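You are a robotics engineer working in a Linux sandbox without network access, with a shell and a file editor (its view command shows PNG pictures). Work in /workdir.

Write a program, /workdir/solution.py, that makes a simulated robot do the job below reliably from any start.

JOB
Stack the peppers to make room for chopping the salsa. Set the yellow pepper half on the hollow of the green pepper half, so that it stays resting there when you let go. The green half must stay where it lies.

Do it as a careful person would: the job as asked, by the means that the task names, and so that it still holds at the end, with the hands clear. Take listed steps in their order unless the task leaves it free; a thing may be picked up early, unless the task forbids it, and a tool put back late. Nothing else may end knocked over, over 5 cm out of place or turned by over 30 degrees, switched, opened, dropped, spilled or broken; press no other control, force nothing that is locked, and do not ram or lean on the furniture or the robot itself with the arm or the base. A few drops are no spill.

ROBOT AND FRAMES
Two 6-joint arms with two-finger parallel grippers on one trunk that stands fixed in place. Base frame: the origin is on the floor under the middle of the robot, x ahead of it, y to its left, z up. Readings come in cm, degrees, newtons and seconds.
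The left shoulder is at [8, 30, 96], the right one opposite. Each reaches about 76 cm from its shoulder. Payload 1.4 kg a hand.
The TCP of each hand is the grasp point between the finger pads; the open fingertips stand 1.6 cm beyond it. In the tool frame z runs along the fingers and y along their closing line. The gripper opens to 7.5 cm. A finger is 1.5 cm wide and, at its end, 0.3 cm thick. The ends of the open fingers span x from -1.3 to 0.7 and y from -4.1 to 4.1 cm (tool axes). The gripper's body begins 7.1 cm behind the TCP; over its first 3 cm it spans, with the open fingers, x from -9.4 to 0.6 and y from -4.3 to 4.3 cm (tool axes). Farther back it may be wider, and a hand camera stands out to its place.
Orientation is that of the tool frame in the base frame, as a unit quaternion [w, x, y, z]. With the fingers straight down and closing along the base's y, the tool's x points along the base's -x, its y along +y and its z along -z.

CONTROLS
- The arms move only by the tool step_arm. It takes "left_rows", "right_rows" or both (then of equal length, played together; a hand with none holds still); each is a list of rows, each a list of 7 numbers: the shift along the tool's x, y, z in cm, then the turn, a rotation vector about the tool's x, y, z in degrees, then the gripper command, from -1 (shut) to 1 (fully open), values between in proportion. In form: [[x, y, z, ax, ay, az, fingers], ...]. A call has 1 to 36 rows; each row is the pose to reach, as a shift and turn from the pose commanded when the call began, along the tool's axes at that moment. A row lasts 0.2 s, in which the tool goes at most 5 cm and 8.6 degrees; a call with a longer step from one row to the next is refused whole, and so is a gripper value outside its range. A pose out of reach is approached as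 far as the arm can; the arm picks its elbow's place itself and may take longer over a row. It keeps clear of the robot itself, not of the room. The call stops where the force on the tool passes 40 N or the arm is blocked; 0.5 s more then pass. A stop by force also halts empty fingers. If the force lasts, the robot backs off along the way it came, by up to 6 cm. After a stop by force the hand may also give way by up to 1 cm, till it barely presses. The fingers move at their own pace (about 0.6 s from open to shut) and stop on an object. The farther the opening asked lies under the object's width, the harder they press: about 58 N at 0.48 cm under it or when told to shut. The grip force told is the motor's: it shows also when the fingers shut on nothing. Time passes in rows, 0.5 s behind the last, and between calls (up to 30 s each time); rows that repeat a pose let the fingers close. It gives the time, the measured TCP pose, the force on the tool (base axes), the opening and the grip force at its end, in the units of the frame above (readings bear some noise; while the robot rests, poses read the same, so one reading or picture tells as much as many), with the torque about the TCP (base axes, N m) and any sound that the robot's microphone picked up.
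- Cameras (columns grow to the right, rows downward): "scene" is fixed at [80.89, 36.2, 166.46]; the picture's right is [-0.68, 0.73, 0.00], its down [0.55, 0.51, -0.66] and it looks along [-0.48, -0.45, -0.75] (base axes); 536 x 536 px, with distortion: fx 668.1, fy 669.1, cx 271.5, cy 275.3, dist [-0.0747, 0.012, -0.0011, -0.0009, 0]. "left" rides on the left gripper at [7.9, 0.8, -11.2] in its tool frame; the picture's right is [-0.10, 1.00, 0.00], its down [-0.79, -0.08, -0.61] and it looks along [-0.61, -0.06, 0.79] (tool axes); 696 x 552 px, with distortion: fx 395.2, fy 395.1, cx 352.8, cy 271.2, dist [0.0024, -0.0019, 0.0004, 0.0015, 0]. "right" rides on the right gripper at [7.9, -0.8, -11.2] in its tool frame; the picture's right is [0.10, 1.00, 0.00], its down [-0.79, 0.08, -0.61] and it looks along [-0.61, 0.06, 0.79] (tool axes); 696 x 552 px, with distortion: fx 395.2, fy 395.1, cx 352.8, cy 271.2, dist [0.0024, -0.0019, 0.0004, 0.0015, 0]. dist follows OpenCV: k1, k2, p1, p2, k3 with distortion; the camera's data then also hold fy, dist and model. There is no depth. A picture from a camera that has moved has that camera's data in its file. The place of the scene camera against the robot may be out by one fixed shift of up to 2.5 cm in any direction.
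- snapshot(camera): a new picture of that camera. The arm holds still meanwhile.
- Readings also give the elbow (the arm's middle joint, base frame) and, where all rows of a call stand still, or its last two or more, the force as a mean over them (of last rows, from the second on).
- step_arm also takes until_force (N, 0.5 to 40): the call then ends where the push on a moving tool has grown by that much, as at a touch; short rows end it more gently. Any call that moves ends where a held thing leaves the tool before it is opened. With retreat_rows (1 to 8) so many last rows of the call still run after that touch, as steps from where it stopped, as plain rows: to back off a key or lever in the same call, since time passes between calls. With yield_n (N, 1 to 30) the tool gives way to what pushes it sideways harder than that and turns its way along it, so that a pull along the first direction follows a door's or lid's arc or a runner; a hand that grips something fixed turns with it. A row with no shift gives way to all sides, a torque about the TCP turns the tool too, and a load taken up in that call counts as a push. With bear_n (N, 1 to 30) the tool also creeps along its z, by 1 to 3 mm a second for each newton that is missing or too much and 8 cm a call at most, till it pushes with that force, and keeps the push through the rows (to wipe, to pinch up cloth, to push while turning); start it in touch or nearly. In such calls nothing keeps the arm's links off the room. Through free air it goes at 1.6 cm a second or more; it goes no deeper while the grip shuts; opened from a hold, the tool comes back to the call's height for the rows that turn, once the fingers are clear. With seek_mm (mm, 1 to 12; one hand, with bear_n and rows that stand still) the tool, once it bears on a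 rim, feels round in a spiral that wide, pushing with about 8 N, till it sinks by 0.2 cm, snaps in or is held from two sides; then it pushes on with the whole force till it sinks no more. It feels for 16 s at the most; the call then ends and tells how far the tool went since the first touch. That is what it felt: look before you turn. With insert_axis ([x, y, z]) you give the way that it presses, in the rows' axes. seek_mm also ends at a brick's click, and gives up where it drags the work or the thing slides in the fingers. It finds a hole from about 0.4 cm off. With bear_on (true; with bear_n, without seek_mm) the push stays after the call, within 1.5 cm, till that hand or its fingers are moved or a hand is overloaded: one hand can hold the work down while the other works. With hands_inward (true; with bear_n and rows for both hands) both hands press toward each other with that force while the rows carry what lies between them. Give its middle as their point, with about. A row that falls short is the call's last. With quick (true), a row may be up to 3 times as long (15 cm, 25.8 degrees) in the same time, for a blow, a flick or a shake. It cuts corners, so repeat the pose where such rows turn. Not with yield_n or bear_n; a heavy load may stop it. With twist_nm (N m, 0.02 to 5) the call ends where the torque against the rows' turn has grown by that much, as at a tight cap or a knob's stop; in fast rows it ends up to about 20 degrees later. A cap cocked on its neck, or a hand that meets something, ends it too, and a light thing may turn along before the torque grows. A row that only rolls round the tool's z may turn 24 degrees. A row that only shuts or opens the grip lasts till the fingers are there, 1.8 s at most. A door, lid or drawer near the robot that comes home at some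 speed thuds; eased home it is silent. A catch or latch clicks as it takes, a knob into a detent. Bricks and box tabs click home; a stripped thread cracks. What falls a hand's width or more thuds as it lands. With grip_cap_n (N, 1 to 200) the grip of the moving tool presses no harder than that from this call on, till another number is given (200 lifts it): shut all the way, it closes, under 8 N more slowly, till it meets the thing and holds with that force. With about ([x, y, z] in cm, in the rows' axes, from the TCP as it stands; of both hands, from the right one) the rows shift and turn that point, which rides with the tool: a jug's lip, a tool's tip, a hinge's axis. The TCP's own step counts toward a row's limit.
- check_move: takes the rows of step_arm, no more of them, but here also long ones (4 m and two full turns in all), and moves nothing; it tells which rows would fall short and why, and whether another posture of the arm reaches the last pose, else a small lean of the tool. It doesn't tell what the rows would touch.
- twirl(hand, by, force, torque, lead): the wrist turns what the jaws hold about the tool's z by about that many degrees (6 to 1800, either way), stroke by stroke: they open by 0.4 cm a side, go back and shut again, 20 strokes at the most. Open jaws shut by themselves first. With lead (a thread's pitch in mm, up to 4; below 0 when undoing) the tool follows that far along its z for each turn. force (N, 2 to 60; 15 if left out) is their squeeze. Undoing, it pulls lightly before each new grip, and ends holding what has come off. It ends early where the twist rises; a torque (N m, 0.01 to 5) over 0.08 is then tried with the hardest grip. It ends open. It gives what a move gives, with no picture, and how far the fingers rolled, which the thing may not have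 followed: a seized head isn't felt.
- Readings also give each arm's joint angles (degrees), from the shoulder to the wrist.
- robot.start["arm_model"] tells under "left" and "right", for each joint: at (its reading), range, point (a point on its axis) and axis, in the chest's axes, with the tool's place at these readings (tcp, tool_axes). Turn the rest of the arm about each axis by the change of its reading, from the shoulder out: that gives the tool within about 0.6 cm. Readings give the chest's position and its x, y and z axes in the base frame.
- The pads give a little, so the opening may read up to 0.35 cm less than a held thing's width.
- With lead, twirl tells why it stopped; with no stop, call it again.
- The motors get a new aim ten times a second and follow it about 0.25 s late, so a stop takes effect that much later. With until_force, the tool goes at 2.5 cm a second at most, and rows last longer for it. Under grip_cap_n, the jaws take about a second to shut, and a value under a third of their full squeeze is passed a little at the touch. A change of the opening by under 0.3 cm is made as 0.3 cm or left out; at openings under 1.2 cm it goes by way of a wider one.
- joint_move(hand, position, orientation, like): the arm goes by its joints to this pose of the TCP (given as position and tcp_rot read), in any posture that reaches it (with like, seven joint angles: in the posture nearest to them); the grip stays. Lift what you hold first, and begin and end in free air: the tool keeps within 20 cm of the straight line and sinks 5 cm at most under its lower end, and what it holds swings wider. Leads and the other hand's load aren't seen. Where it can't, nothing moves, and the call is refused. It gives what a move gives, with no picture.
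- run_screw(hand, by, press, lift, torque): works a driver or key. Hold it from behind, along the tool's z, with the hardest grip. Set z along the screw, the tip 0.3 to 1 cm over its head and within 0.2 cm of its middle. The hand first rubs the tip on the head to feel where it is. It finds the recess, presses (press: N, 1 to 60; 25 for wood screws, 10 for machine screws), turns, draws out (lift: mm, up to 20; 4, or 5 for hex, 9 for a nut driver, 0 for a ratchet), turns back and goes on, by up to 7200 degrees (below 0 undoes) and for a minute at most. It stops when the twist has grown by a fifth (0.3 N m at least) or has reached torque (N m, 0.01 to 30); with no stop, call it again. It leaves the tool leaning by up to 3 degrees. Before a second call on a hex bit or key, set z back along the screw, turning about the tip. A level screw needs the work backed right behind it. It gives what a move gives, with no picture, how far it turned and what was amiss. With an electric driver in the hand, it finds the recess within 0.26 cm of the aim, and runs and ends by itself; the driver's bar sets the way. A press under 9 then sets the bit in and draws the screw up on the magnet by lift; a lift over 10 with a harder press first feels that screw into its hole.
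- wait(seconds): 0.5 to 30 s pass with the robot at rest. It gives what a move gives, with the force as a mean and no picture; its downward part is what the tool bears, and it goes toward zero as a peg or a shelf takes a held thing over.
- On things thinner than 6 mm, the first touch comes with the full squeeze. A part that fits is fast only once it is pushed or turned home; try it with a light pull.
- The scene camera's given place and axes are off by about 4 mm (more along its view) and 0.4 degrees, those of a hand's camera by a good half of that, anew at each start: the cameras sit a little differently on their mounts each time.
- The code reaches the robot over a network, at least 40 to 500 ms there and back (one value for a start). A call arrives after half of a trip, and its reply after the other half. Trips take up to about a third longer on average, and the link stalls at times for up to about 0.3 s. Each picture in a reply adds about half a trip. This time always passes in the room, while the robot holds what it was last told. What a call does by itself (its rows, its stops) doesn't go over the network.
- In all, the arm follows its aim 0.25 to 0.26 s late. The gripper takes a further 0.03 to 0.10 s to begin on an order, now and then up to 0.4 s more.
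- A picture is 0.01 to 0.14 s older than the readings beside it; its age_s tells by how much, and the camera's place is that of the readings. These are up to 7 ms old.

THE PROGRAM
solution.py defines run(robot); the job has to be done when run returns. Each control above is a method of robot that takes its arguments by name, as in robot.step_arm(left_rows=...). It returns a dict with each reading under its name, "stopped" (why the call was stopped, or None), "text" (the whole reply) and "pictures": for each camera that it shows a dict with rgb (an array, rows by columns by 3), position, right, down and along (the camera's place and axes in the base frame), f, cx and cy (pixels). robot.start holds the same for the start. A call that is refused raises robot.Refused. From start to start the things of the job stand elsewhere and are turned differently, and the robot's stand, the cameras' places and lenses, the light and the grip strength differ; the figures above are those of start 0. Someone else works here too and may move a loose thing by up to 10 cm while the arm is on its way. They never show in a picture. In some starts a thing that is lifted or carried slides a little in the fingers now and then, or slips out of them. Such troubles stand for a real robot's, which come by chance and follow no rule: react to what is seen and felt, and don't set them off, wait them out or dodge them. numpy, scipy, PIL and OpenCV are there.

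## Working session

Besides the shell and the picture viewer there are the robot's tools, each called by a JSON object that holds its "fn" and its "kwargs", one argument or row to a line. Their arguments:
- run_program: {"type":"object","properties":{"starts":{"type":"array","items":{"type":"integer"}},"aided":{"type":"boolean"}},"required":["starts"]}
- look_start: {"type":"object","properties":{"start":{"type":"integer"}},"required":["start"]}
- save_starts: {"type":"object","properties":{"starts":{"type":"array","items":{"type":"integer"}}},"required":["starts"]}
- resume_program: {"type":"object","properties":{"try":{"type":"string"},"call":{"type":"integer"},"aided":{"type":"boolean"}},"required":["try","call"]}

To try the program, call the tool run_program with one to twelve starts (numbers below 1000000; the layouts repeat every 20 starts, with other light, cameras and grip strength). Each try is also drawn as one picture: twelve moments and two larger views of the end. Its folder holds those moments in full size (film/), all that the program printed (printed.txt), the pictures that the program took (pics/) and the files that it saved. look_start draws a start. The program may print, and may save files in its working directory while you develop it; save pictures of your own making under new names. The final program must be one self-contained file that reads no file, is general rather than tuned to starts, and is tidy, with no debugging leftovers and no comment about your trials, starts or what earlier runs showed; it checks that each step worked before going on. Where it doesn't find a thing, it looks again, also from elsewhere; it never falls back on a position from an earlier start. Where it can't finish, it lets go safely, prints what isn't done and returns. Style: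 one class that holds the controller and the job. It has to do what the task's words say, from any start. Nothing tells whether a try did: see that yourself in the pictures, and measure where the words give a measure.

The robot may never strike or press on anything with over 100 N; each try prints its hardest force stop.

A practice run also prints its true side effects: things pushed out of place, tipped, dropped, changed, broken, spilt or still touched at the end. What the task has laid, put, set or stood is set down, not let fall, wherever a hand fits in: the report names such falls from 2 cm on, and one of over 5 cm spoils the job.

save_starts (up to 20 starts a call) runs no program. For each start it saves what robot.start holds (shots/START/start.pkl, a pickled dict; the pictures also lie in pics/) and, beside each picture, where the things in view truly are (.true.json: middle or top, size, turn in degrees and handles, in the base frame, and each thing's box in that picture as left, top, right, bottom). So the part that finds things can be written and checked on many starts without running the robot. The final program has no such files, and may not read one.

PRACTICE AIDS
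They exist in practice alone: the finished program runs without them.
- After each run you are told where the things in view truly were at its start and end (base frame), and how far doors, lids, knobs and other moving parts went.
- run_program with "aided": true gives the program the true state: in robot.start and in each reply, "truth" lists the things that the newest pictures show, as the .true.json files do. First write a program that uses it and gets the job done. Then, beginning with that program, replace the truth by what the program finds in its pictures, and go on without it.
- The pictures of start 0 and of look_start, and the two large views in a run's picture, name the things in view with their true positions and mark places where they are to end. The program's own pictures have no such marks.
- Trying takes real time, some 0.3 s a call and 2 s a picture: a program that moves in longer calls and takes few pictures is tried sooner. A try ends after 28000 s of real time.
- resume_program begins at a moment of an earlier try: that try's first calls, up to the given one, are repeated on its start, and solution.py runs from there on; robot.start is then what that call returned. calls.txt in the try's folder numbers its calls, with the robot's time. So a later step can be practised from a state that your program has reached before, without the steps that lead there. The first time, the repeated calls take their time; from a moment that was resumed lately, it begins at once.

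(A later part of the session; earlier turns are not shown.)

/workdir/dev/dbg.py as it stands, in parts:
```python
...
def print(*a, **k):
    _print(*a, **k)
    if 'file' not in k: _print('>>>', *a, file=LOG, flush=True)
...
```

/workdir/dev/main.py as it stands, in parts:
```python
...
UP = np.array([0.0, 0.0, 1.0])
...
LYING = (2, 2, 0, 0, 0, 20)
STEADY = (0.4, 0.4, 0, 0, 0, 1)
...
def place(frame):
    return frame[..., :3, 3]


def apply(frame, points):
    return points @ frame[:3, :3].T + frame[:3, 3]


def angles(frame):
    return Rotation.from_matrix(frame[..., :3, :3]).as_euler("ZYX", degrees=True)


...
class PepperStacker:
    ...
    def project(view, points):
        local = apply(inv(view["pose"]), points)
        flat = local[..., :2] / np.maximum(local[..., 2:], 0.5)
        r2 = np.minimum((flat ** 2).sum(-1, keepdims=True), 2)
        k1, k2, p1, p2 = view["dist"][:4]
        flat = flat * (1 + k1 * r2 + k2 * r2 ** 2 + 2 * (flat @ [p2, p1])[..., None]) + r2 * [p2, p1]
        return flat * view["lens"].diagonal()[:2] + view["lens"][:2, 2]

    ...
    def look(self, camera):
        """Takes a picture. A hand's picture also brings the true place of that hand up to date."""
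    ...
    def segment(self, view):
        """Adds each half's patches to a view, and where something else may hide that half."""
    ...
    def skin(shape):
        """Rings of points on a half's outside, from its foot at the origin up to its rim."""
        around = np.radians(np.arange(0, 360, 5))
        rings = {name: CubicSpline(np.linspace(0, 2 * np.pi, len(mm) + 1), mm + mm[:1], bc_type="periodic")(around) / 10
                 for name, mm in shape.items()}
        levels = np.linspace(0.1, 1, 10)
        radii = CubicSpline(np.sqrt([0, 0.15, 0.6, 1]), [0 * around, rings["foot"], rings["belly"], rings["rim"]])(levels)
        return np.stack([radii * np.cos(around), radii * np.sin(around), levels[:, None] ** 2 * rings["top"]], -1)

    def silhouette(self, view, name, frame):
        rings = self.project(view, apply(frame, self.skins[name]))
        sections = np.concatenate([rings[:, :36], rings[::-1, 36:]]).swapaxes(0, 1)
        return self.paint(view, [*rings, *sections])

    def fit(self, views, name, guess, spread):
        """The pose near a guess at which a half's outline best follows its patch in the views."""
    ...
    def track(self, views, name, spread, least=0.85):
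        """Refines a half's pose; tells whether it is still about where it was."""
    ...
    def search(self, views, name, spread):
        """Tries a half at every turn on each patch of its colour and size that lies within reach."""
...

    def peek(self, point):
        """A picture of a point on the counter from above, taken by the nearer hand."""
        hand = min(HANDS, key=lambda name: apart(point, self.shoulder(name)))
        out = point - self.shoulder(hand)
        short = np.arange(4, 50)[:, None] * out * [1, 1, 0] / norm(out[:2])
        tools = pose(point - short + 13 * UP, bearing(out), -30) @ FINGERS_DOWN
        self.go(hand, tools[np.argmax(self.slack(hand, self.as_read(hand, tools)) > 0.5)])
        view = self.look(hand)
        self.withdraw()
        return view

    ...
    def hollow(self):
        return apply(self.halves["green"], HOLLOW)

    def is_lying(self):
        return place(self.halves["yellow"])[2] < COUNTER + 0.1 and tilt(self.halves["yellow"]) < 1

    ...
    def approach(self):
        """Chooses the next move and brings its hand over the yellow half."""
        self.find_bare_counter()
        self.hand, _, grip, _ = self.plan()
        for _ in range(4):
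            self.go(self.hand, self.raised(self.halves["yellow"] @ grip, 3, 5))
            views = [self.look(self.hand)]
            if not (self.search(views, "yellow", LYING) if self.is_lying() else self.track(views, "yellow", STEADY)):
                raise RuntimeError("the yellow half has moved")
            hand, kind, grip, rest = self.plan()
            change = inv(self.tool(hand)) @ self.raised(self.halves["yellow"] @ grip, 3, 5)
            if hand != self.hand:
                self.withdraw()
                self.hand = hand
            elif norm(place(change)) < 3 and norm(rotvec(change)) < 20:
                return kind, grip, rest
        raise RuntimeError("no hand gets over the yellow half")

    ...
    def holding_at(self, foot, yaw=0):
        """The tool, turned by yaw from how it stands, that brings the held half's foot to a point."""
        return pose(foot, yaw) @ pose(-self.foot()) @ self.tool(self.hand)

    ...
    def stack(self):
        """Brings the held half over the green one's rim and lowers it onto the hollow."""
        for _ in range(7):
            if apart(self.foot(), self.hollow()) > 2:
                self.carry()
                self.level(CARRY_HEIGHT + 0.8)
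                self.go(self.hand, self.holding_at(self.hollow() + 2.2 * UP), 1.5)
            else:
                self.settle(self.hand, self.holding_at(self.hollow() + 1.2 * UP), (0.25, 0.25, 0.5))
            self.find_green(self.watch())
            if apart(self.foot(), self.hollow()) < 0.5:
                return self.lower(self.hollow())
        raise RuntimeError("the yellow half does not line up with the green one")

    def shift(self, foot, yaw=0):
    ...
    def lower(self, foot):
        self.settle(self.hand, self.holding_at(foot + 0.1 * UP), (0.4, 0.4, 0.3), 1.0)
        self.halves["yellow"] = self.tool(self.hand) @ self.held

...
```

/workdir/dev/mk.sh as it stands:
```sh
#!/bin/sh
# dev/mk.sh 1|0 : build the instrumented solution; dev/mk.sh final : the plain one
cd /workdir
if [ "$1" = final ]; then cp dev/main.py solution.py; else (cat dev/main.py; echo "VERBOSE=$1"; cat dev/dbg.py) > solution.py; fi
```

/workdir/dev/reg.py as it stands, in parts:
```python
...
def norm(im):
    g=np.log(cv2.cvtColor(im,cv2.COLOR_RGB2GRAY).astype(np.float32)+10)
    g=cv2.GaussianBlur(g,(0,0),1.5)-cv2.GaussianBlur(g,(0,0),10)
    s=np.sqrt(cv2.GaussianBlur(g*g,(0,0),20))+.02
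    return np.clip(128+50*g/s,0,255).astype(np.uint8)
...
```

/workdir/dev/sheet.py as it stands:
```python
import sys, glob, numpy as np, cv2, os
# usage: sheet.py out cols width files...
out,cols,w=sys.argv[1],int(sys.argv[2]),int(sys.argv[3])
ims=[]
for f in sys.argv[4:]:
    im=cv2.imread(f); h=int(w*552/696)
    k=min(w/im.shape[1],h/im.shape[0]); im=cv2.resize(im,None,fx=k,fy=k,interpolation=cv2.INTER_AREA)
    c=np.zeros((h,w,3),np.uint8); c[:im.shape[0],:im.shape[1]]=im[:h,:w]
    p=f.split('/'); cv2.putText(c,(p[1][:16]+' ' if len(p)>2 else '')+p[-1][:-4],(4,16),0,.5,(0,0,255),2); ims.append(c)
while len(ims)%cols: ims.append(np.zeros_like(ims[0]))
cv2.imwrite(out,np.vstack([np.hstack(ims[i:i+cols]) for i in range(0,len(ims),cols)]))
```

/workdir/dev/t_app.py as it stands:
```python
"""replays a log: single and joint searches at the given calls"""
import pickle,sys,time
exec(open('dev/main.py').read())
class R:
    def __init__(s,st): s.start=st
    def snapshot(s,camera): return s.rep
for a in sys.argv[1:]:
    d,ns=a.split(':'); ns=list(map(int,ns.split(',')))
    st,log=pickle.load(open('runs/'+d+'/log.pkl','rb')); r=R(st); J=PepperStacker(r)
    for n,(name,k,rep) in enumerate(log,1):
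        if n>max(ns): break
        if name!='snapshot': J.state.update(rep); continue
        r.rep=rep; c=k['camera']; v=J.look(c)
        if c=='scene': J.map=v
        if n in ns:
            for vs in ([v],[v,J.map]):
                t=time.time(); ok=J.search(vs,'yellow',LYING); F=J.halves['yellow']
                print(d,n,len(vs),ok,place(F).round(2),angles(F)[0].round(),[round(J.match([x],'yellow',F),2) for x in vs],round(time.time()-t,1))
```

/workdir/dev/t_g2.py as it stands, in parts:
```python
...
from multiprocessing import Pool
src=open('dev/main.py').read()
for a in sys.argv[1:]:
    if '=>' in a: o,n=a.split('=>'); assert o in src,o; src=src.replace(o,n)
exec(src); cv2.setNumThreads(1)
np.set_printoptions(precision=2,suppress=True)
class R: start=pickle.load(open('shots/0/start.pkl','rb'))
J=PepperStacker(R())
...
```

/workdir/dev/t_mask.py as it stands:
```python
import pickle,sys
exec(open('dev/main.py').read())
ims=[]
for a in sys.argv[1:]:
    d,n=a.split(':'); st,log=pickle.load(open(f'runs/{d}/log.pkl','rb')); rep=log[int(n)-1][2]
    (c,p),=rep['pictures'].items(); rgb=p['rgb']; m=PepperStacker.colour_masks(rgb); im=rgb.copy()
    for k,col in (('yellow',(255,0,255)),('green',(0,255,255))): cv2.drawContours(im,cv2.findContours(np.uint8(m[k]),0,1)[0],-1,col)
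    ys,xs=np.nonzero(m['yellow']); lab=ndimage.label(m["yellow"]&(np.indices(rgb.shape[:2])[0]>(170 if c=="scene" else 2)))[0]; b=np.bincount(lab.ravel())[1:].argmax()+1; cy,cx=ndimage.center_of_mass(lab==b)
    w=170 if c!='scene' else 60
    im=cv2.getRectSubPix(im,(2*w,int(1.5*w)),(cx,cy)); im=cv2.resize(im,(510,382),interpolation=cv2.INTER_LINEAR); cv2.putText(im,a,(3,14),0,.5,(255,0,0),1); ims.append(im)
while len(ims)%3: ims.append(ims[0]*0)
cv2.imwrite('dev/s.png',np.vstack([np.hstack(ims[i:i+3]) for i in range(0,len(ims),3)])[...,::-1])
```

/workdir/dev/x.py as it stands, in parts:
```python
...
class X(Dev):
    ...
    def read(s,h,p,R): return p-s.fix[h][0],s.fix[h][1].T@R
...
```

```bash
cd /workdir && cat runs/024_start124/printed.txt; grep -E "search|PLAN|>>>" runs/024_start124/log.txt | head -30; grep -E "^\[(2[0-9]|30)\|" runs/024_start126/log.txt | head -30; python3 dev/sheet.py dev/s.png 3 600 runs/024_start124/v031.jpg runs/024_start124/v034.jpg runs/024_start124/v045.jpg runs/024_start126/v025.jpg runs/025_start142/v033.jpg runs/025_start145/v046.jpg
```

```text
INJECT C
  drop at foot [52.42 16.72 94.54] hollow [51.75  5.07 93.1 ]
A step failed: injected slip.
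A step failed: the yellow half has moved.
A step failed: the yellow half has moved.
A step failed: the yellow half has moved.
A step failed: the yellow half has moved.
A step failed: the yellow half has moved.
A step failed: the yellow half has moved.
A step failed: the yellow half has moved.
A step failed: the yellow half has moved.
Not done: the yellow half is not seen to rest on the green half.
[3|8.9] search green none
[3|8.9] search yellow True ['s'] mid [53.72 28.73 91.5 ] yaw 83 tilt 0 iou [0.94] | TRUE [53.6, 27.6, 91.5] 70.0 0
[6|19.1] search green none
[6|19.1] search green none
[9|31.0] search green none
[9|31.0] search green True ['l'] mid [51.52  5.37 91.8 ] yaw -119 tilt 0 iou [0.94] | TRUE [51.4, 4.4, 91.8] -120.0 0
[9|31.0] PLAN left stack ypr [ -6.72 -35.    -0.  ] slack 5.7 
[11|37.6] search yellow True ['l'] mid [53.54 28.58 91.5 ] yaw 72 tilt 0 iou [0.96] | TRUE [53.6, 27.6, 91.5] 70.0 0
[11|37.6] PLAN left stack ypr [-17.74 -30.    -0.  ] slack 4.7 
>>> A step failed: injected slip.
[31|75.7] search green False ['s'] mid [51.52  5.37 91.8 ] yaw -119 tilt 0 iou [0.77] | TRUE [51.4, 4.4, 91.8] -120.0 0
[36|90.2] search green False ['l', 's'] mid [51.52  5.37 91.8 ] yaw -119 tilt 0 iou [0.93 0.77] | TRUE [51.4, 4.4, 91.8] -120.0 0
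[36|90.2] PLAN left stack ypr [-26.44 -28.01  -1.79] slack 3.1 
>>> A step failed: the yellow half has moved.
[42|107.1] search green False ['s'] mid [51.61  5.43 91.8 ] yaw -119 tilt 0 iou [0.77] | TRUE [51.4, 4.4, 91.8] -120.0 0
[47|121.6] search green False ['l', 's'] mid [51.61  5.43 91.8 ] yaw -119 tilt 0 iou [0.94 0.77] | TRUE [51.4, 4.4, 91.8] -120.0 0
[47|121.6] PLAN left stack ypr [-34.07 -28.24  -2.08] slack 3.1 
>>> A step failed: the yellow half has moved.
[53|138.4] search green False ['s'] mid [51.65  5.45 91.8 ] yaw -120 tilt 0 iou [0.77] | TRUE [51.4, 4.4, 91.8] -120.0 0
[58|152.7] search green False ['l', 's'] mid [51.65  5.45 91.8 ] yaw -120 tilt 0 iou [0.94 0.77] | TRUE [51.4, 4.4, 91.8] -120.0 0
[58|152.7] PLAN left stack ypr [-33.98 -33.24  -2.19] slack 4.1 
>>> A step failed: the yellow half has moved.
[66|171.5] search green False ['s'] mid [51.62  5.43 91.8 ] yaw -120 tilt 0 iou [0.76] | TRUE [51.4, 4.4, 91.8] -120.0 0
[71|185.7] search green False ['l', 's'] mid [51.62  5.43 91.8 ] yaw -120 tilt 0 iou [0.94 0.76] | TRUE [51.4, 4.4, 91.8] -120.0 0
[71|185.7] PLAN left stack ypr [-37.32 -33.35  -2.32] slack 3.9 
>>> A step failed: the yellow half has moved.
[81|206.5] search green False ['s'] mid [51.61  5.43 91.8 ] yaw -120 tilt 0 iou [0.78] | TRUE [51.4, 4.4, 91.8] -120.0 0
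[86|220.9] search green False ['l', 's'] mid [51.61  5.43 91.8 ] yaw -120 tilt 0 iou [0.94 0.78] | TRUE [51.4, 4.4, 91.8] -120.0 0
[86|220.9] PLAN left stack ypr [-37.89 -33.37  -2.34] slack 3.9 
>>> A step failed: the yellow half has moved.
[22|52.5]   mv l 4 tool [50.31 -6.82 97.47] lag [-0.01  0.07  0.05] gap 7.49 0.0 F [1.3, -0.5, 0.3] 
[23|54.2]   mv l 4 tool [ 50.08  -6.58 100.08] lag [ 0.03  0.09 -0.2 ] gap 7.49 0.1 F [-3.0, 3.7, -2.5] 
[24|56.1]   mv l 5 tool [ 47.91  -4.75 104.04] lag [ 0.28 -0.05 -0.99] gap 7.49 0.0 F [-1.4, 1.7, -3.5] 
[25|56.1]   look left 999 fix [ 1.11  0.04 -0.85] [-1.96  4.85  2.61] mount [  7.74   0.86 -11.29]
[27|65.0]   mv l 30 tool [ 21.02  53.86 101.01] lag [-0.07 -0.18 -0.14] gap 7.49 0.1 F [-0.3, -2.9, -2.4] 
[28|65.0] track green True ['s'] mid [ 51.74 -12.26  91.8 ] yaw -80 tilt 0 iou [0.97] | TRUE [50.8, -11.4, 91.8] -82.0 0
[28|65.0] track yellow False ['s'] mid [49.23 -3.12 96.71] yaw -131 tilt 7 iou [0] | TRUE [50.1, -3.5, 91.5] -120.0 0
[28|65.0] search yellow True ['s'] mid [51.28 -4.47 91.5 ] yaw -119 tilt 0 iou [0.97] | TRUE [50.1, -3.5, 91.5] -120.0 0
[29|71.4]   mv r 23 tool [ 47.93 -13.89 103.22] lag [-0.08 -0.19  0.22] gap 7.49 0.2 F [-5.1, -1.7, -2.9] 
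[30|71.4]   look right 999 fix [ 0.77 -1.28 -0.46] [ 0.96  2.81 -2.42] mount [  7.81  -0.95 -11.  ][ WARN:0@0.014] global loadsave.cpp:275 findDecoder imread_('runs/024_start124/v034.jpg'): can't open/read file: check file path/integrity
Traceback (most recent call last):
  File "/workdir/dev/sheet.py", line 7, in <module>
    k=min(w/im.shape[1],h/im.shape[0]); im=cv2.resize(im,None,fx=k,fy=k,interpolation=cv2.INTER_AREA)
            ^^^^^^^^
AttributeError: 'NoneType' object has no attribute 'shape'
```

View /workdir/dev/s.png

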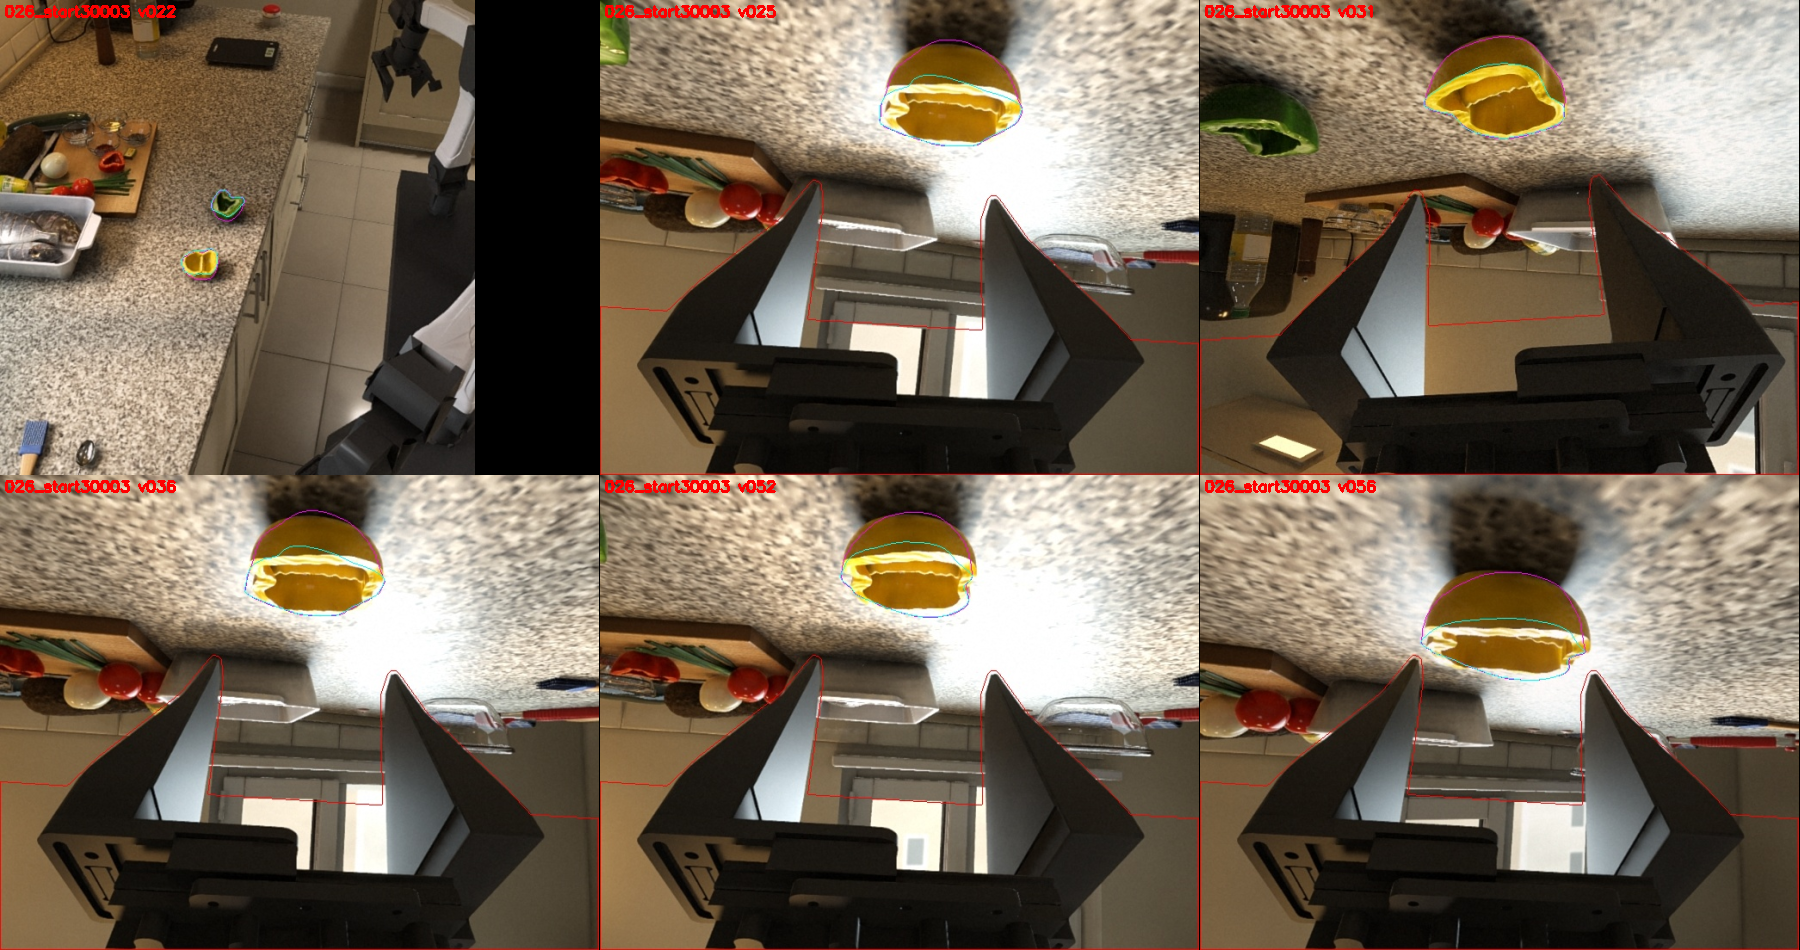

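```bash
cd /workdir && cat > dev/t_show.py <<'E'
import pickle,sys
exec(open('dev/main.py').read())
class R:
    start=pickle.load(open('shots/0/start.pkl','rb'))
J=PepperStacker(R()); ims=[]
for a in sys.argv[1:]:
    f,n=a.split(':'); v,=[v for v in pickle.load(open(f'dev/set/{f}.pkl','rb')) if v['n']==int(n)]
    v['shade']=np.log(v['rgb'].mean(2,dtype=np.float32)+10); J.segment(v); ok=J.search([v],'yellow',LYING); im=v['rgb'].copy()
    cv2.drawContours(im,cv2.findContours(np.uint8(v['yellow']['blobs']>0),0,1)[0],-1,(255,0,0))
    if ok:
        F=J.halves['yellow']; cv2.drawContours(im,cv2.findContours(np.uint8(J.silhouette(v,'yellow',F)),0,1)[0],-1,(255,0,255)); cv2.polylines(im,[np.int32(J.project(v,apply(F,J.skins['yellow']))[-1])],True,(0,255,255))
        print(a,place(F).round(1),angles(F)[0].round(),v['truth']['yellow']['centre'],v['truth']['yellow']['yaw'],v['truth']['yellow'].get('tilt'))
    im=cv2.resize(im,(600,476)); cv2.putText(im,a,(3,14),0,.5,(255,0,0),1); ims.append(im)
while len(ims)%3: ims.append(ims[0]*0)
cv2.imwrite('dev/s.png',np.vstack([np.hstack(ims[i:i+3]) for i in range(0,len(ims),3)])[...,::-1])
E
python3 dev/t_show.py 024_start124:34 024_start124:45 024_start126:25 025_start142:33 025_start145:46 020_start25:5
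```

```text
024_start124:34 [52.8 17.2 90. ] -147.0 [52.4, 15.9, 91.5] 70.0 0
024_start124:45 [52.7 17.1 90. ] -146.0 [52.4, 15.9, 91.5] 70.0 0
024_start126:25 [51.3 -4.5 90. ] 132.0 [50.1, -3.5, 91.5] -120.0 0
025_start145:46 [49.2 -8.6 90. ] -71.0 [48.8, -8.5, 91.5] -82.0 0
020_start25:5 [48.8 25.  90. ] 128.0 [49.9, 24.7, 91.5] -53.0 0
```

View /workdir/dev/s.png

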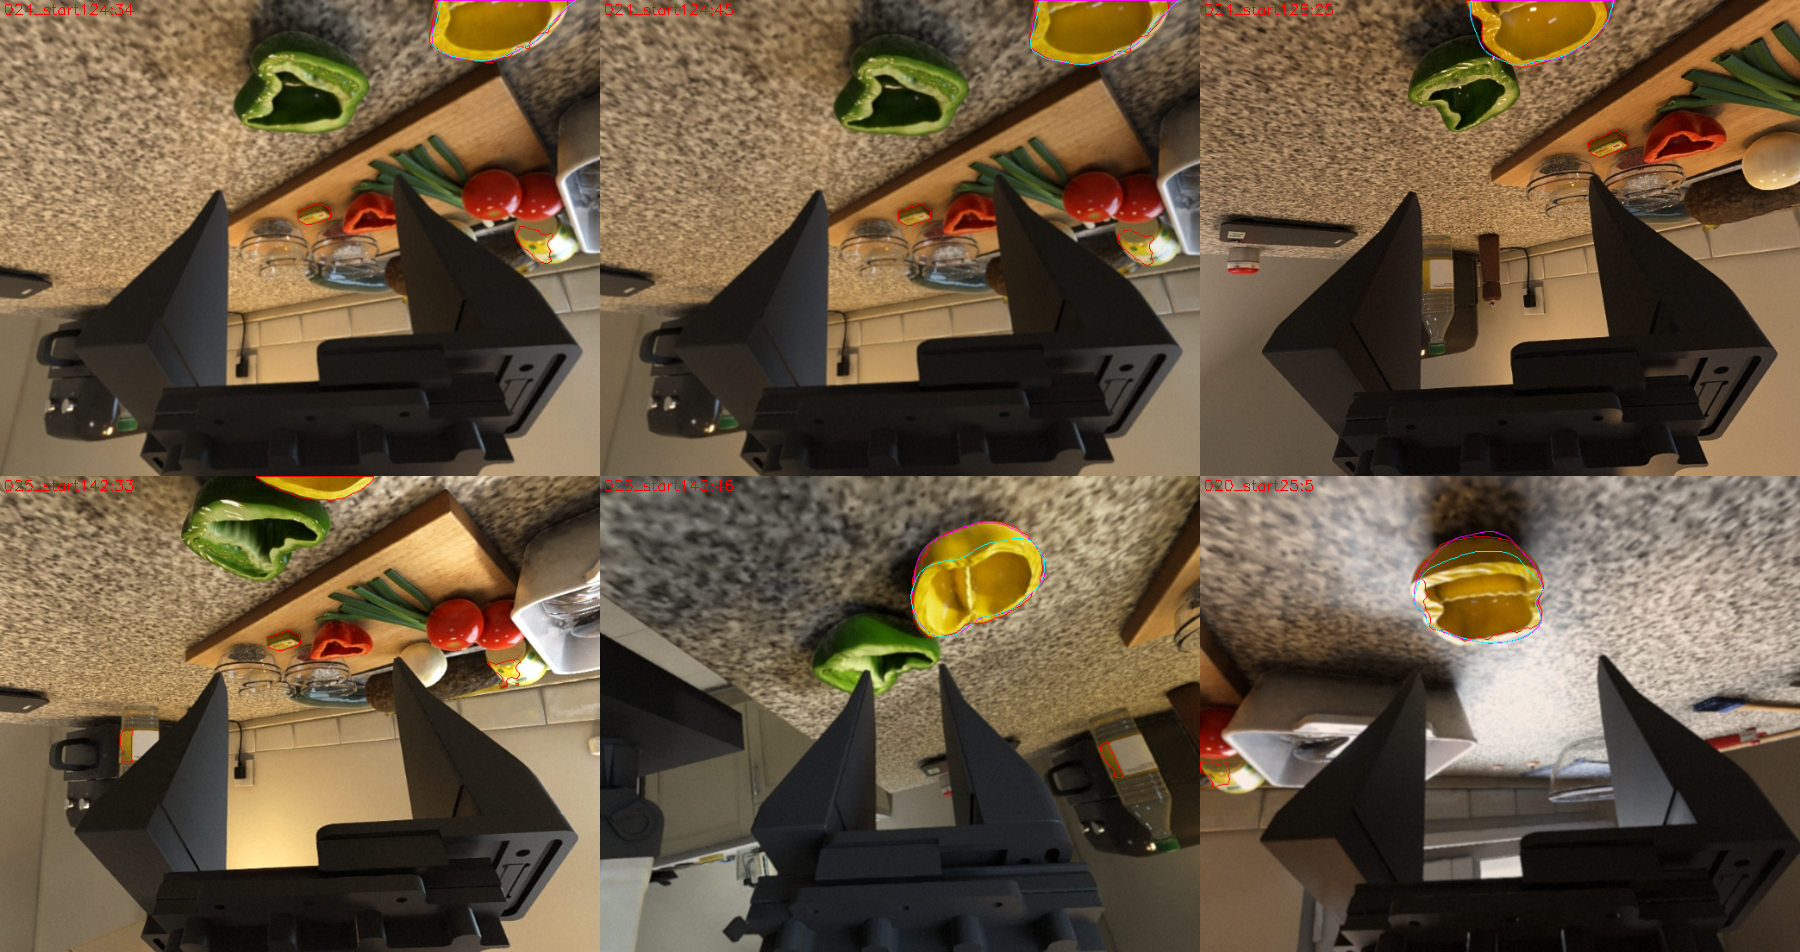

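```bash
cd /workdir && cat > dev/t_app2.py <<'E'
import pickle,sys,glob,time
from multiprocessing import Pool
exec(open('dev/main.py').read()); cv2.setNumThreads(1)
np.set_printoptions(precision=1,suppress=True,linewidth=200)
class R:
    start=pickle.load(open('shots/0/start.pkl','rb'))
def one(f):
    J=PepperStacker(R()); res=[]
    for v in pickle.load(open(f,'rb')):
        t=v['truth'].get('yellow'); v['shade']=np.log(v['rgb'].mean(2,dtype=np.float32)+10)
        if v['cam']=='scene': S=J.segment(v); ts=t; continue
        if not t or not ts or t['centre'][2]>91.7 or v['gap']<7.2 or ts['centre']!=t['centre']: continue
        if v['tool'][2,3]<97 or norm(place(v['tool'])-t['centre'])>11: continue
        J.segment(v)
        c=J.project(v,np.array(t['centre']))
        if c[1]<50: continue
        d=place(v['pose'])-t['centre']; el=np.degrees(np.arcsin(d[2]/norm(d)))
        e=lambda F:(angles(F)[0]-t['yaw']+90)%180-90
        J.search([v],'yellow',LYING); a=e(J.halves['yellow'])
        ok=J.search([v,S],'yellow',LYING); F=J.halves['yellow']
        res.append((f[8:-4],v['n'],el,ok,a,e(F),*[e(J.fit([v],'yellow',F,(1,1,0,0,0,s))) for s in (1,2,4)]))
    return res
with Pool(2) as p: res=sum(p.map(one,sorted(glob.glob('dev/set/*.pkl'))),[])
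A=np.array([r[2:] for r in res],float)
for lo,hi in ((0,26),(26,32),(32,40),(40,90)):
    m=(A[:,0]>=lo)&(A[:,0]<hi); print(lo,hi,m.sum(),A[m,1].mean(),'rms',np.sqrt((A[m,2:]**2).mean(0)),'max',abs(A[m,2:]).max(0))
for r in res:
    if max(map(abs,r[4:]))>6.5: print(r[:2],np.array(r[2:],float))
E
python3 dev/t_app2.py
```

```text
/workdir/dev/t_app2.py:26: RuntimeWarning: Mean of empty slice.
  m=(A[:,0]>=lo)&(A[:,0]<hi); print(lo,hi,m.sum(),A[m,1].mean(),'rms',np.sqrt((A[m,2:]**2).mean(0)),'max',abs(A[m,2:]).max(0))
numpy/_core/_methods.py:144: RuntimeWarning: invalid value encountered in scalar divide
  ret = ret.dtype.type(ret / rcount)
numpy/_core/_methods.py:136: RuntimeWarning: invalid value encountered in divide
  ret = um.true_divide(
Traceback (most recent call last):
  File "/workdir/dev/t_app2.py", line 26, in <module>
    m=(A[:,0]>=lo)&(A[:,0]<hi); print(lo,hi,m.sum(),A[m,1].mean(),'rms',np.sqrt((A[m,2:]**2).mean(0)),'max',abs(A[m,2:]).max(0))
                                                                                                            ~~~~~~~~~~~~~~~~^^^
ValueError: zero-size array to reduction operation maximum which has no identity
```

```bash
cd /workdir && sed -i 's/((0,26),(26,32),(32,40),(40,90))/((0,36),(36,44),(44,52),(52,90))/; s/m=(A\[:,0\]>=lo)&(A\[:,0\]<hi); print/m=(A[:,0]>=lo)\&(A[:,0]<hi); m.any() and print/' dev/t_app2.py && python3 dev/t_app2.py
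```

```text
0 36 27 1.0 rms [2.4 2.8 2.6 2.2 2. ] max [ 6.  10.7 10.   8.7  8.2]
36 44 27 1.0 rms [1.7 2.8 2.3 1.7 1.5] max [4.1 8.9 6.8 4.3 3.1]
44 52 18 1.0 rms [1.4 2.8 2.1 1.2 0.9] max [2.7 6.1 4.3 2.7 1.8]
52 90 3 1.0 rms [3.  2.7 2.4 2.5 2.6] max [3.7 4.3 4.  3.8 3.8]
('020_start32', 57) [ 30.5   1.   -3.3 -10.7 -10.   -8.7  -8.2]
('024_start127', 13) [39.5  1.  -4.1 -6.6 -5.  -4.3 -2.1]
('025_start155', 6) [37.3  1.  -0.6 -8.9 -6.8 -3.  -2.4]
```

```bash
cd /workdir && python3 - <<'E'
s=open('dev/t_app.py').read()
s=s.replace("round(time.time()-t,1))","[angles(J.fit([v],'yellow',F,(1,1,0,0,0,k)))[0].round().item() for k in (1,2,3,4,20)],'el',np.degrees(np.arcsin((place(v['pose'])[2]-91.5)/norm(place(v['pose'])-apply(F,1.5*UP)))).round())")
open('dev/t_app.py','w').write(s)
E
python3 dev/t_app.py 026_start30003:8,25,31,36,41,52 022_start123:26,46; grep -E "^\[(2[2-9]|3[0-9]|4[0-9])\|" runs/022_start123/log.txt | grep -v " mv"
```

```text
026_start30003 8 1 True [67.63  6.18 90.  ] -58.0 [np.float64(0.92)] [-58.0, -59.0, -58.0, -59.0, -59.0] el 43.0
026_start30003 8 2 True [67.64  6.19 90.  ] -57.0 [np.float64(0.92), np.float64(0.9)] [-57.0, -58.0, -58.0, -59.0, -58.0] el 43.0
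026_start30003 25 1 True [55.83  6.22 90.  ] -109.0 [np.float64(0.92)] [-108.0, -109.0, -109.0, -109.0, -109.0] el 29.0
026_start30003 25 2 True [55.95  6.32 90.  ] -84.0 [np.float64(0.92), np.float64(0.92)] [-85.0, -85.0, -85.0, -85.0, -85.0] el 29.0
026_start30003 31 1 True [56.04  6.32 90.  ] -75.0 [np.float64(0.94)] [-74.0, -72.0, -71.0, -70.0, -70.0] el 29.0
026_start30003 31 2 True [56.03  6.37 90.  ] -77.0 [np.float64(0.93), np.float64(0.94)] [-76.0, -75.0, -72.0, -71.0, -69.0] el 29.0
026_start30003 36 1 True [55.79  6.17 90.  ] -116.0 [np.float64(0.93)] [-116.0, -114.0, -113.0, -113.0, -108.0] el 29.0
026_start30003 36 2 True [55.93  6.34 90.  ] -79.0 [np.float64(0.93), np.float64(0.92)] [-80.0, -81.0, -81.0, -82.0, -83.0] el 29.0
026_start30003 41 1 True [56.04  6.32 90.  ] -75.0 [np.float64(0.95)] [-75.0, -75.0, -75.0, -75.0, -75.0] el 29.0
026_start30003 41 2 True [56.03  6.34 90.  ] -77.0 [np.float64(0.95), np.float64(0.93)] [-77.0, -75.0, -75.0, -75.0, -75.0] el 29.0
026_start30003 52 1 True [55.62  6.22 90.  ] 110.0 [np.float64(0.93)] [110.0, 110.0, 110.0, 110.0, 109.0] el 30.0
026_start30003 52 2 True [55.95  6.34 90.  ] -78.0 [np.float64(0.93), np.float64(0.93)] [-78.0, -79.0, -76.0, -77.0, -76.0] el 30.0
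022_start123 26 1 True [52.39  6.73 90.  ] -79.0 [np.float64(0.94)] [-79.0, -79.0, -78.0, -78.0, -78.0] el 33.0
022_start123 26 2 True [52.33  6.74 90.  ] -76.0 [np.float64(0.94), np.float64(0.95)] [-77.0, -78.0, -78.0, -80.0, -81.0] el 33.0
022_start123 46 1 True [52.03  7.97 90.  ] -61.0 [np.float64(0.93)] [-61.0, -62.0, -62.0, -62.0, -62.0] el 34.0
022_start123 46 2 True [51.98  7.96 90.  ] -57.0 [np.float64(0.93), np.float64(0.95)] [-57.0, -57.0, -58.0, -58.0, -58.0] el 34.0
[23|48.3] track green True ['l', 's'] mid [ 54.08 -11.63  91.8 ] yaw -76 tilt 0 iou [0.   0.94]
[23|48.3] track yellow True ['l', 's'] mid [52.18  6.66 91.47] yaw -69 tilt 7 iou [0.94 0.93]
[23|48.3] PLAN right stack ypr [ 21.07 -40.    -0.  ] slack 1.5 
[26|57.0]   look right 463 fix [ 0.05 -0.99 -0.33] [-2.73 -0.81 -0.7 ] mount [  7.9   -0.86 -10.67]
[26|57.0] search yellow True ['r'] mid [52.37  6.72 91.5 ] yaw -76 tilt 0 iou [0.93]
[26|57.0] PLAN right stack ypr [ 14.4 -45.    0. ] slack 2.1 
[30|62.5]   look right 483 fix [-0.07 -0.91 -0.38] [-2.82 -0.67 -0.63] mount [  7.9   -0.86 -10.67]
[30|62.5] track yellow True ['r'] mid [52.35  6.68 91.5 ] yaw -78 tilt 0 iou [0.94]
[33|65.0]   look right 498 fix [-0.05 -0.93 -0.37] [-2.87 -0.65 -0.64] mount [  7.9   -0.86 -10.67]
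[33|65.0] track yellow True ['r'] mid [52.36  6.65 91.5 ] yaw -80 tilt 0 iou [0.94]
[36|68.5]   look right 259 fix [-0.   -1.08 -0.39] [-2.83 -0.75 -0.7 ] mount [  7.9   -0.86 -10.67]
[36|68.5] track yellow False ['r'] mid [52.36  6.65 91.5 ] yaw -80 tilt 0 iou [0.59]
[40|73.8]   look right 540 fix [ 0.04 -0.99 -0.37] [-2.93 -0.73 -0.62] mount [  7.9   -0.86 -10.67]
[43|81.9] track green True ['s'] mid [ 54.1  -11.67  91.8 ] yaw -75 tilt 0 iou [0.93]
[43|81.9] track yellow True ['s'] mid [51.95  7.94 91.5 ] yaw -60 tilt 0 iou [0.94]
[43|81.9] PLAN right stack ypr [ 30.43 -40.     0.  ] slack 1.4 
[46|91.0]   look right 507 fix [ 0.17 -1.   -0.42] [-2.81 -0.95 -0.87] mount [  7.9   -0.86 -10.67]
[46|91.0] search yellow True ['r'] mid [52.05  7.95 91.5 ] yaw -64 tilt 0 iou [0.93]
[46|91.0] PLAN right stack ypr [ 26.47 -40.     0.  ] slack 1.3 
[49|95.9]   look right 447 fix [-0.05 -0.92 -0.59] [-2.93 -0.69 -0.42] mount [  7.9   -0.86 -10.67]
[49|95.9] track yellow True ['r'] mid [52.02  7.94 91.5 ] yaw -63 tilt 0 iou [0.93]
```

```bash
cd /workdir && cp dev/main.py dev/main_v026.py && python3 - <<'E'
for f in ('dev/t_app.py','dev/t_app2.py'):
    s=open(f).read()
    s=s.replace("exec(open('dev/main.py').read())","src=open('dev/main.py').read()\nfor a in sys.argv[1:]:\n    if '=>' in a: o,n=a.split('=>'); assert o in src,o; src=src.replace(o,n)\nexec(src)")
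    s=s.replace("for a in sys.argv[1:]:\n    d,ns","for a in [a for a in sys.argv[1:] if '=>' not in a]:\n    d,ns")
    open(f,'w').write(s)
E
V='distance=distance, glare=>distance=distance-0.75*cv2.GaussianBlur(np.float32(glare),(0,0),1.5)*np.maximum(distance,0), glare'
python3 dev/t_app.py "$V" 026_start30003:25,31,36,41,52 022_start123:26,46; python3 dev/t_app2.py "$V"; python3 dev/t_mask.py 022_start123:26 022_start123:30 022_start123:33 022_start123:36 022_start123:46 026_start30003:25
```

```text
026_start30003 25 1 True [55.91  6.25 90.  ] -62.0 [np.float64(0.91)] [-62.0, -62.0, -62.0, -62.0, -62.0] el 29.0
026_start30003 25 2 True [55.88  6.45 90.  ] -77.0 [np.float64(0.92), np.float64(0.91)] [-78.0, -78.0, -78.0, -77.0, -78.0] el 29.0
026_start30003 31 1 True [56.03  6.35 90.  ] -73.0 [np.float64(0.94)] [-72.0, -71.0, -70.0, -70.0, -68.0] el 29.0
026_start30003 31 2 True [56.02  6.37 90.  ] -77.0 [np.float64(0.93), np.float64(0.93)] [-77.0, -75.0, -72.0, -71.0, -69.0] el 29.0
026_start30003 36 1 True [55.66  6.19 90.  ] 118.0 [np.float64(0.92)] [118.0, 118.0, 118.0, 117.0, 118.0] el 30.0
026_start30003 36 2 True [55.86  6.43 90.  ] -78.0 [np.float64(0.93), np.float64(0.92)] [-78.0, -78.0, -78.0, -78.0, -78.0] el 29.0
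026_start30003 41 1 True [56.03  6.33 90.  ] -75.0 [np.float64(0.95)] [-75.0, -75.0, -75.0, -75.0, -75.0] el 29.0
026_start30003 41 2 True [56.03  6.34 90.  ] -77.0 [np.float64(0.95), np.float64(0.94)] [-77.0, -75.0, -75.0, -75.0, -75.0] el 29.0
026_start30003 52 1 True [55.66  6.21 90.  ] 112.0 [np.float64(0.93)] [112.0, 112.0, 112.0, 112.0, 112.0] el 30.0
026_start30003 52 2 True [55.91  6.44 90.  ] -78.0 [np.float64(0.93), np.float64(0.92)] [-77.0, -78.0, -78.0, -77.0, -77.0] el 30.0
022_start123 26 1 True [52.34  6.65 90.  ] -71.0 [np.float64(0.93)] [-71.0, -73.0, -77.0, -78.0, -79.0] el 33.0
022_start123 26 2 True [52.36  6.74 90.  ] -78.0 [np.float64(0.94), np.float64(0.95)] [-79.0, -79.0, -79.0, -79.0, -79.0] el 33.0
022_start123 46 1 True [52.05  7.91 90.  ] -64.0 [np.float64(0.93)] [-64.0, -64.0, -64.0, -64.0, -64.0] el 34.0
022_start123 46 2 True [52.02  7.98 90.  ] -58.0 [np.float64(0.93), np.float64(0.95)] [-58.0, -59.0, -60.0, -60.0, -60.0] el 34.0
0 36 27 1.0 rms [3.2 2.4 2.2 1.7 1.4] max [12.1  7.   6.9  5.7  4.1]
36 44 27 1.0 rms [2.4 2.9 2.4 2.  2. ] max [9.  7.1 6.4 4.9 6.4]
44 52 18 1.0 rms [1.1 2.9 2.1 1.3 0.9] max [2.6 6.1 4.3 2.7 1.8]
52 90 3 1.0 rms [3.  2.7 2.4 2.5 2.6] max [3.7 4.3 4.  3.8 3.8]
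('019_start10', 6) [37.1  1.  -9.  -7.1 -6.4 -4.9 -4.1]
('020_start30', 6) [28.8  1.  12.1 -2.3 -2.5 -0.3  0.5]
('020_start32', 35) [29.5  1.   7.7 -1.4 -0.7  0.8  0.9]
('020_start32', 57) [30.5  1.  -0.1  7.   6.9  5.7  4.1]
('024_start127', 13) [39.5  1.  -4.1 -6.6 -5.  -4.3 -2.1]
('025_start155', 6) [37.3  1.  -0.5 -6.6 -5.3 -2.5 -0.7]
```

View /workdir/dev/s.png

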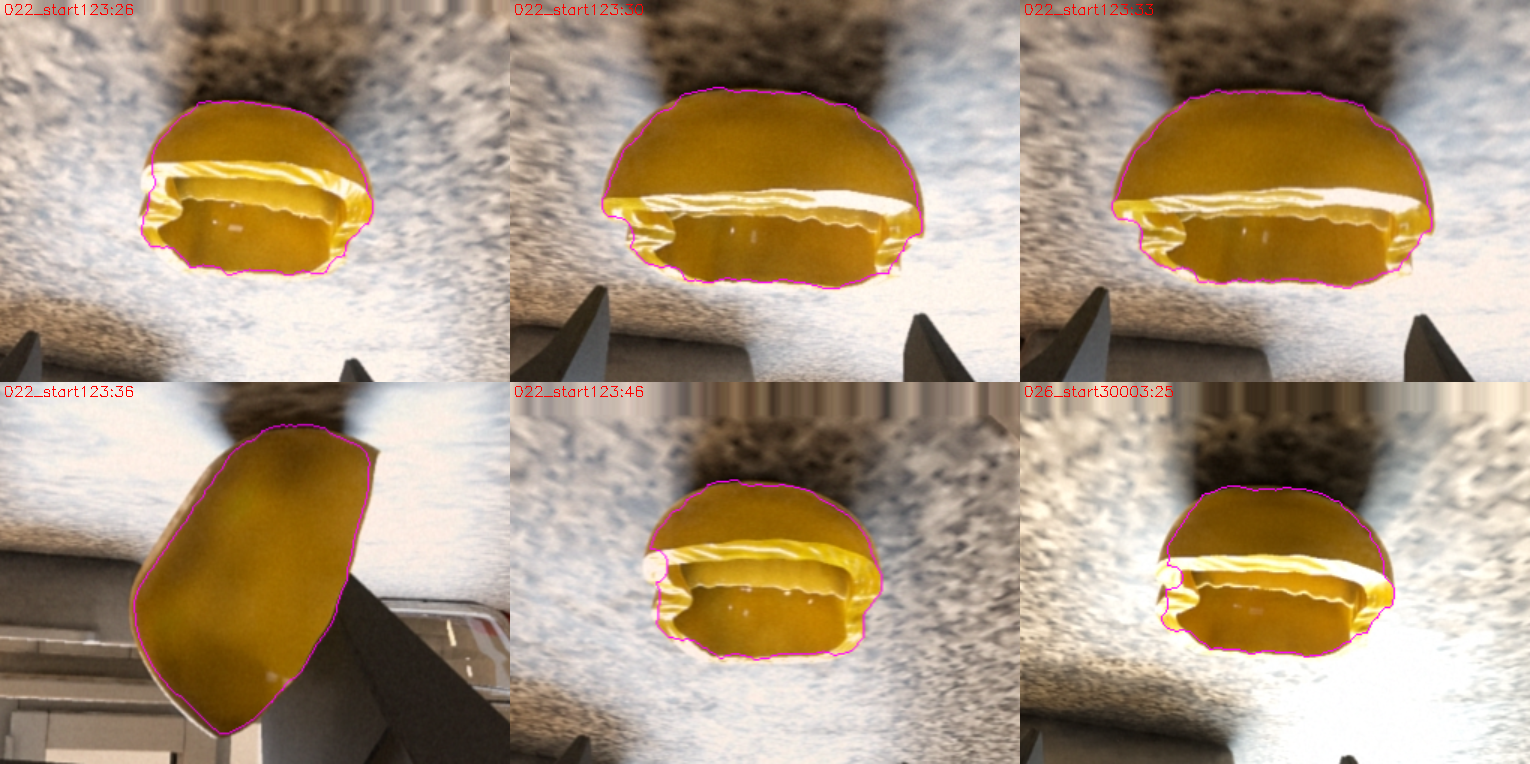

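```bash
cd /workdir && python3 - <<'E'
s=open('dev/main.py').read()
def rep(o,n):
    global s
    assert s.count(o)==1,(s.count(o),o); s=s.replace(o,n)
rep('''            views = [self.look(self.hand)]
            if not (self.search(views, "yellow", LYING) if self.is_lying() else self.track(views, "yellow", STEADY)):
                raise RuntimeError("the yellow half has moved")
''','''            if not self.confirm(self.look(self.hand)):
                raise RuntimeError("the yellow half has moved")
''')
rep('''    def peek(self, point):''','''    def confirm(self, view):
        """Finds the yellow half from close by. Glare can mislead one view, so the map has a say where it agrees."""
        if not self.is_lying():
            return self.track([view], "yellow", STEADY)
        if self.search([view, self.map], "yellow", LYING) and self.track([view], "yellow", LYING):
            return True
        return self.search([view], "yellow", LYING)

    def peek(self, point):''')
rep('''                return self.lower(self.hollow())
''','''                self.lower(self.hollow())
                return
''')
rep("self.holding_at(foot + 0.1 * UP), (0.4, 0.4, 0.3), 1.0)","self.holding_at(foot + 0.2 * UP), (0.4, 0.4, 0.3), 1.0)")
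open('dev/main.py','w').write(s)
E
awk 'length>120{print FILENAME": "FNR": "length}' dev/main.py; awk 'length>120' dev/main.py; dev/mk.sh 1; python3 -m pyflakes dev/main.py 2>&1 | head
```

```text
dev/main.py: 425: 122
        radii = CubicSpline(np.sqrt([0, 0.15, 0.6, 1]), [0 * around, rings["foot"], rings["belly"], rings["rim"]])(levels)
python3.13: No module named pyflakes
```

```bash
cd /workdir && python3 - <<'E'
s=open('dev/main.py').read()
def rep(o,n):
    global s
    assert s.count(o)==1,(s.count(o),o); s=s.replace(o,n)
rep('''        levels = np.linspace(0.1, 1, 10)
        radii = CubicSpline(np.sqrt([0, 0.15, 0.6, 1]), [0 * around, rings["foot"], rings["belly"], rings["rim"]])(levels)
''','''        profile = CubicSpline(np.sqrt([0, 0.15, 0.6, 1]), [0 * around, rings["foot"], rings["belly"], rings["rim"]])
        levels = np.linspace(0.1, 1, 10)
        radii = profile(levels)
''')
open('dev/main.py','w').write(s)
E
dev/mk.sh 1; python3 -c "exec(open('solution.py').read().split('LOG = open')[0])"
```

```text
(no output)
```

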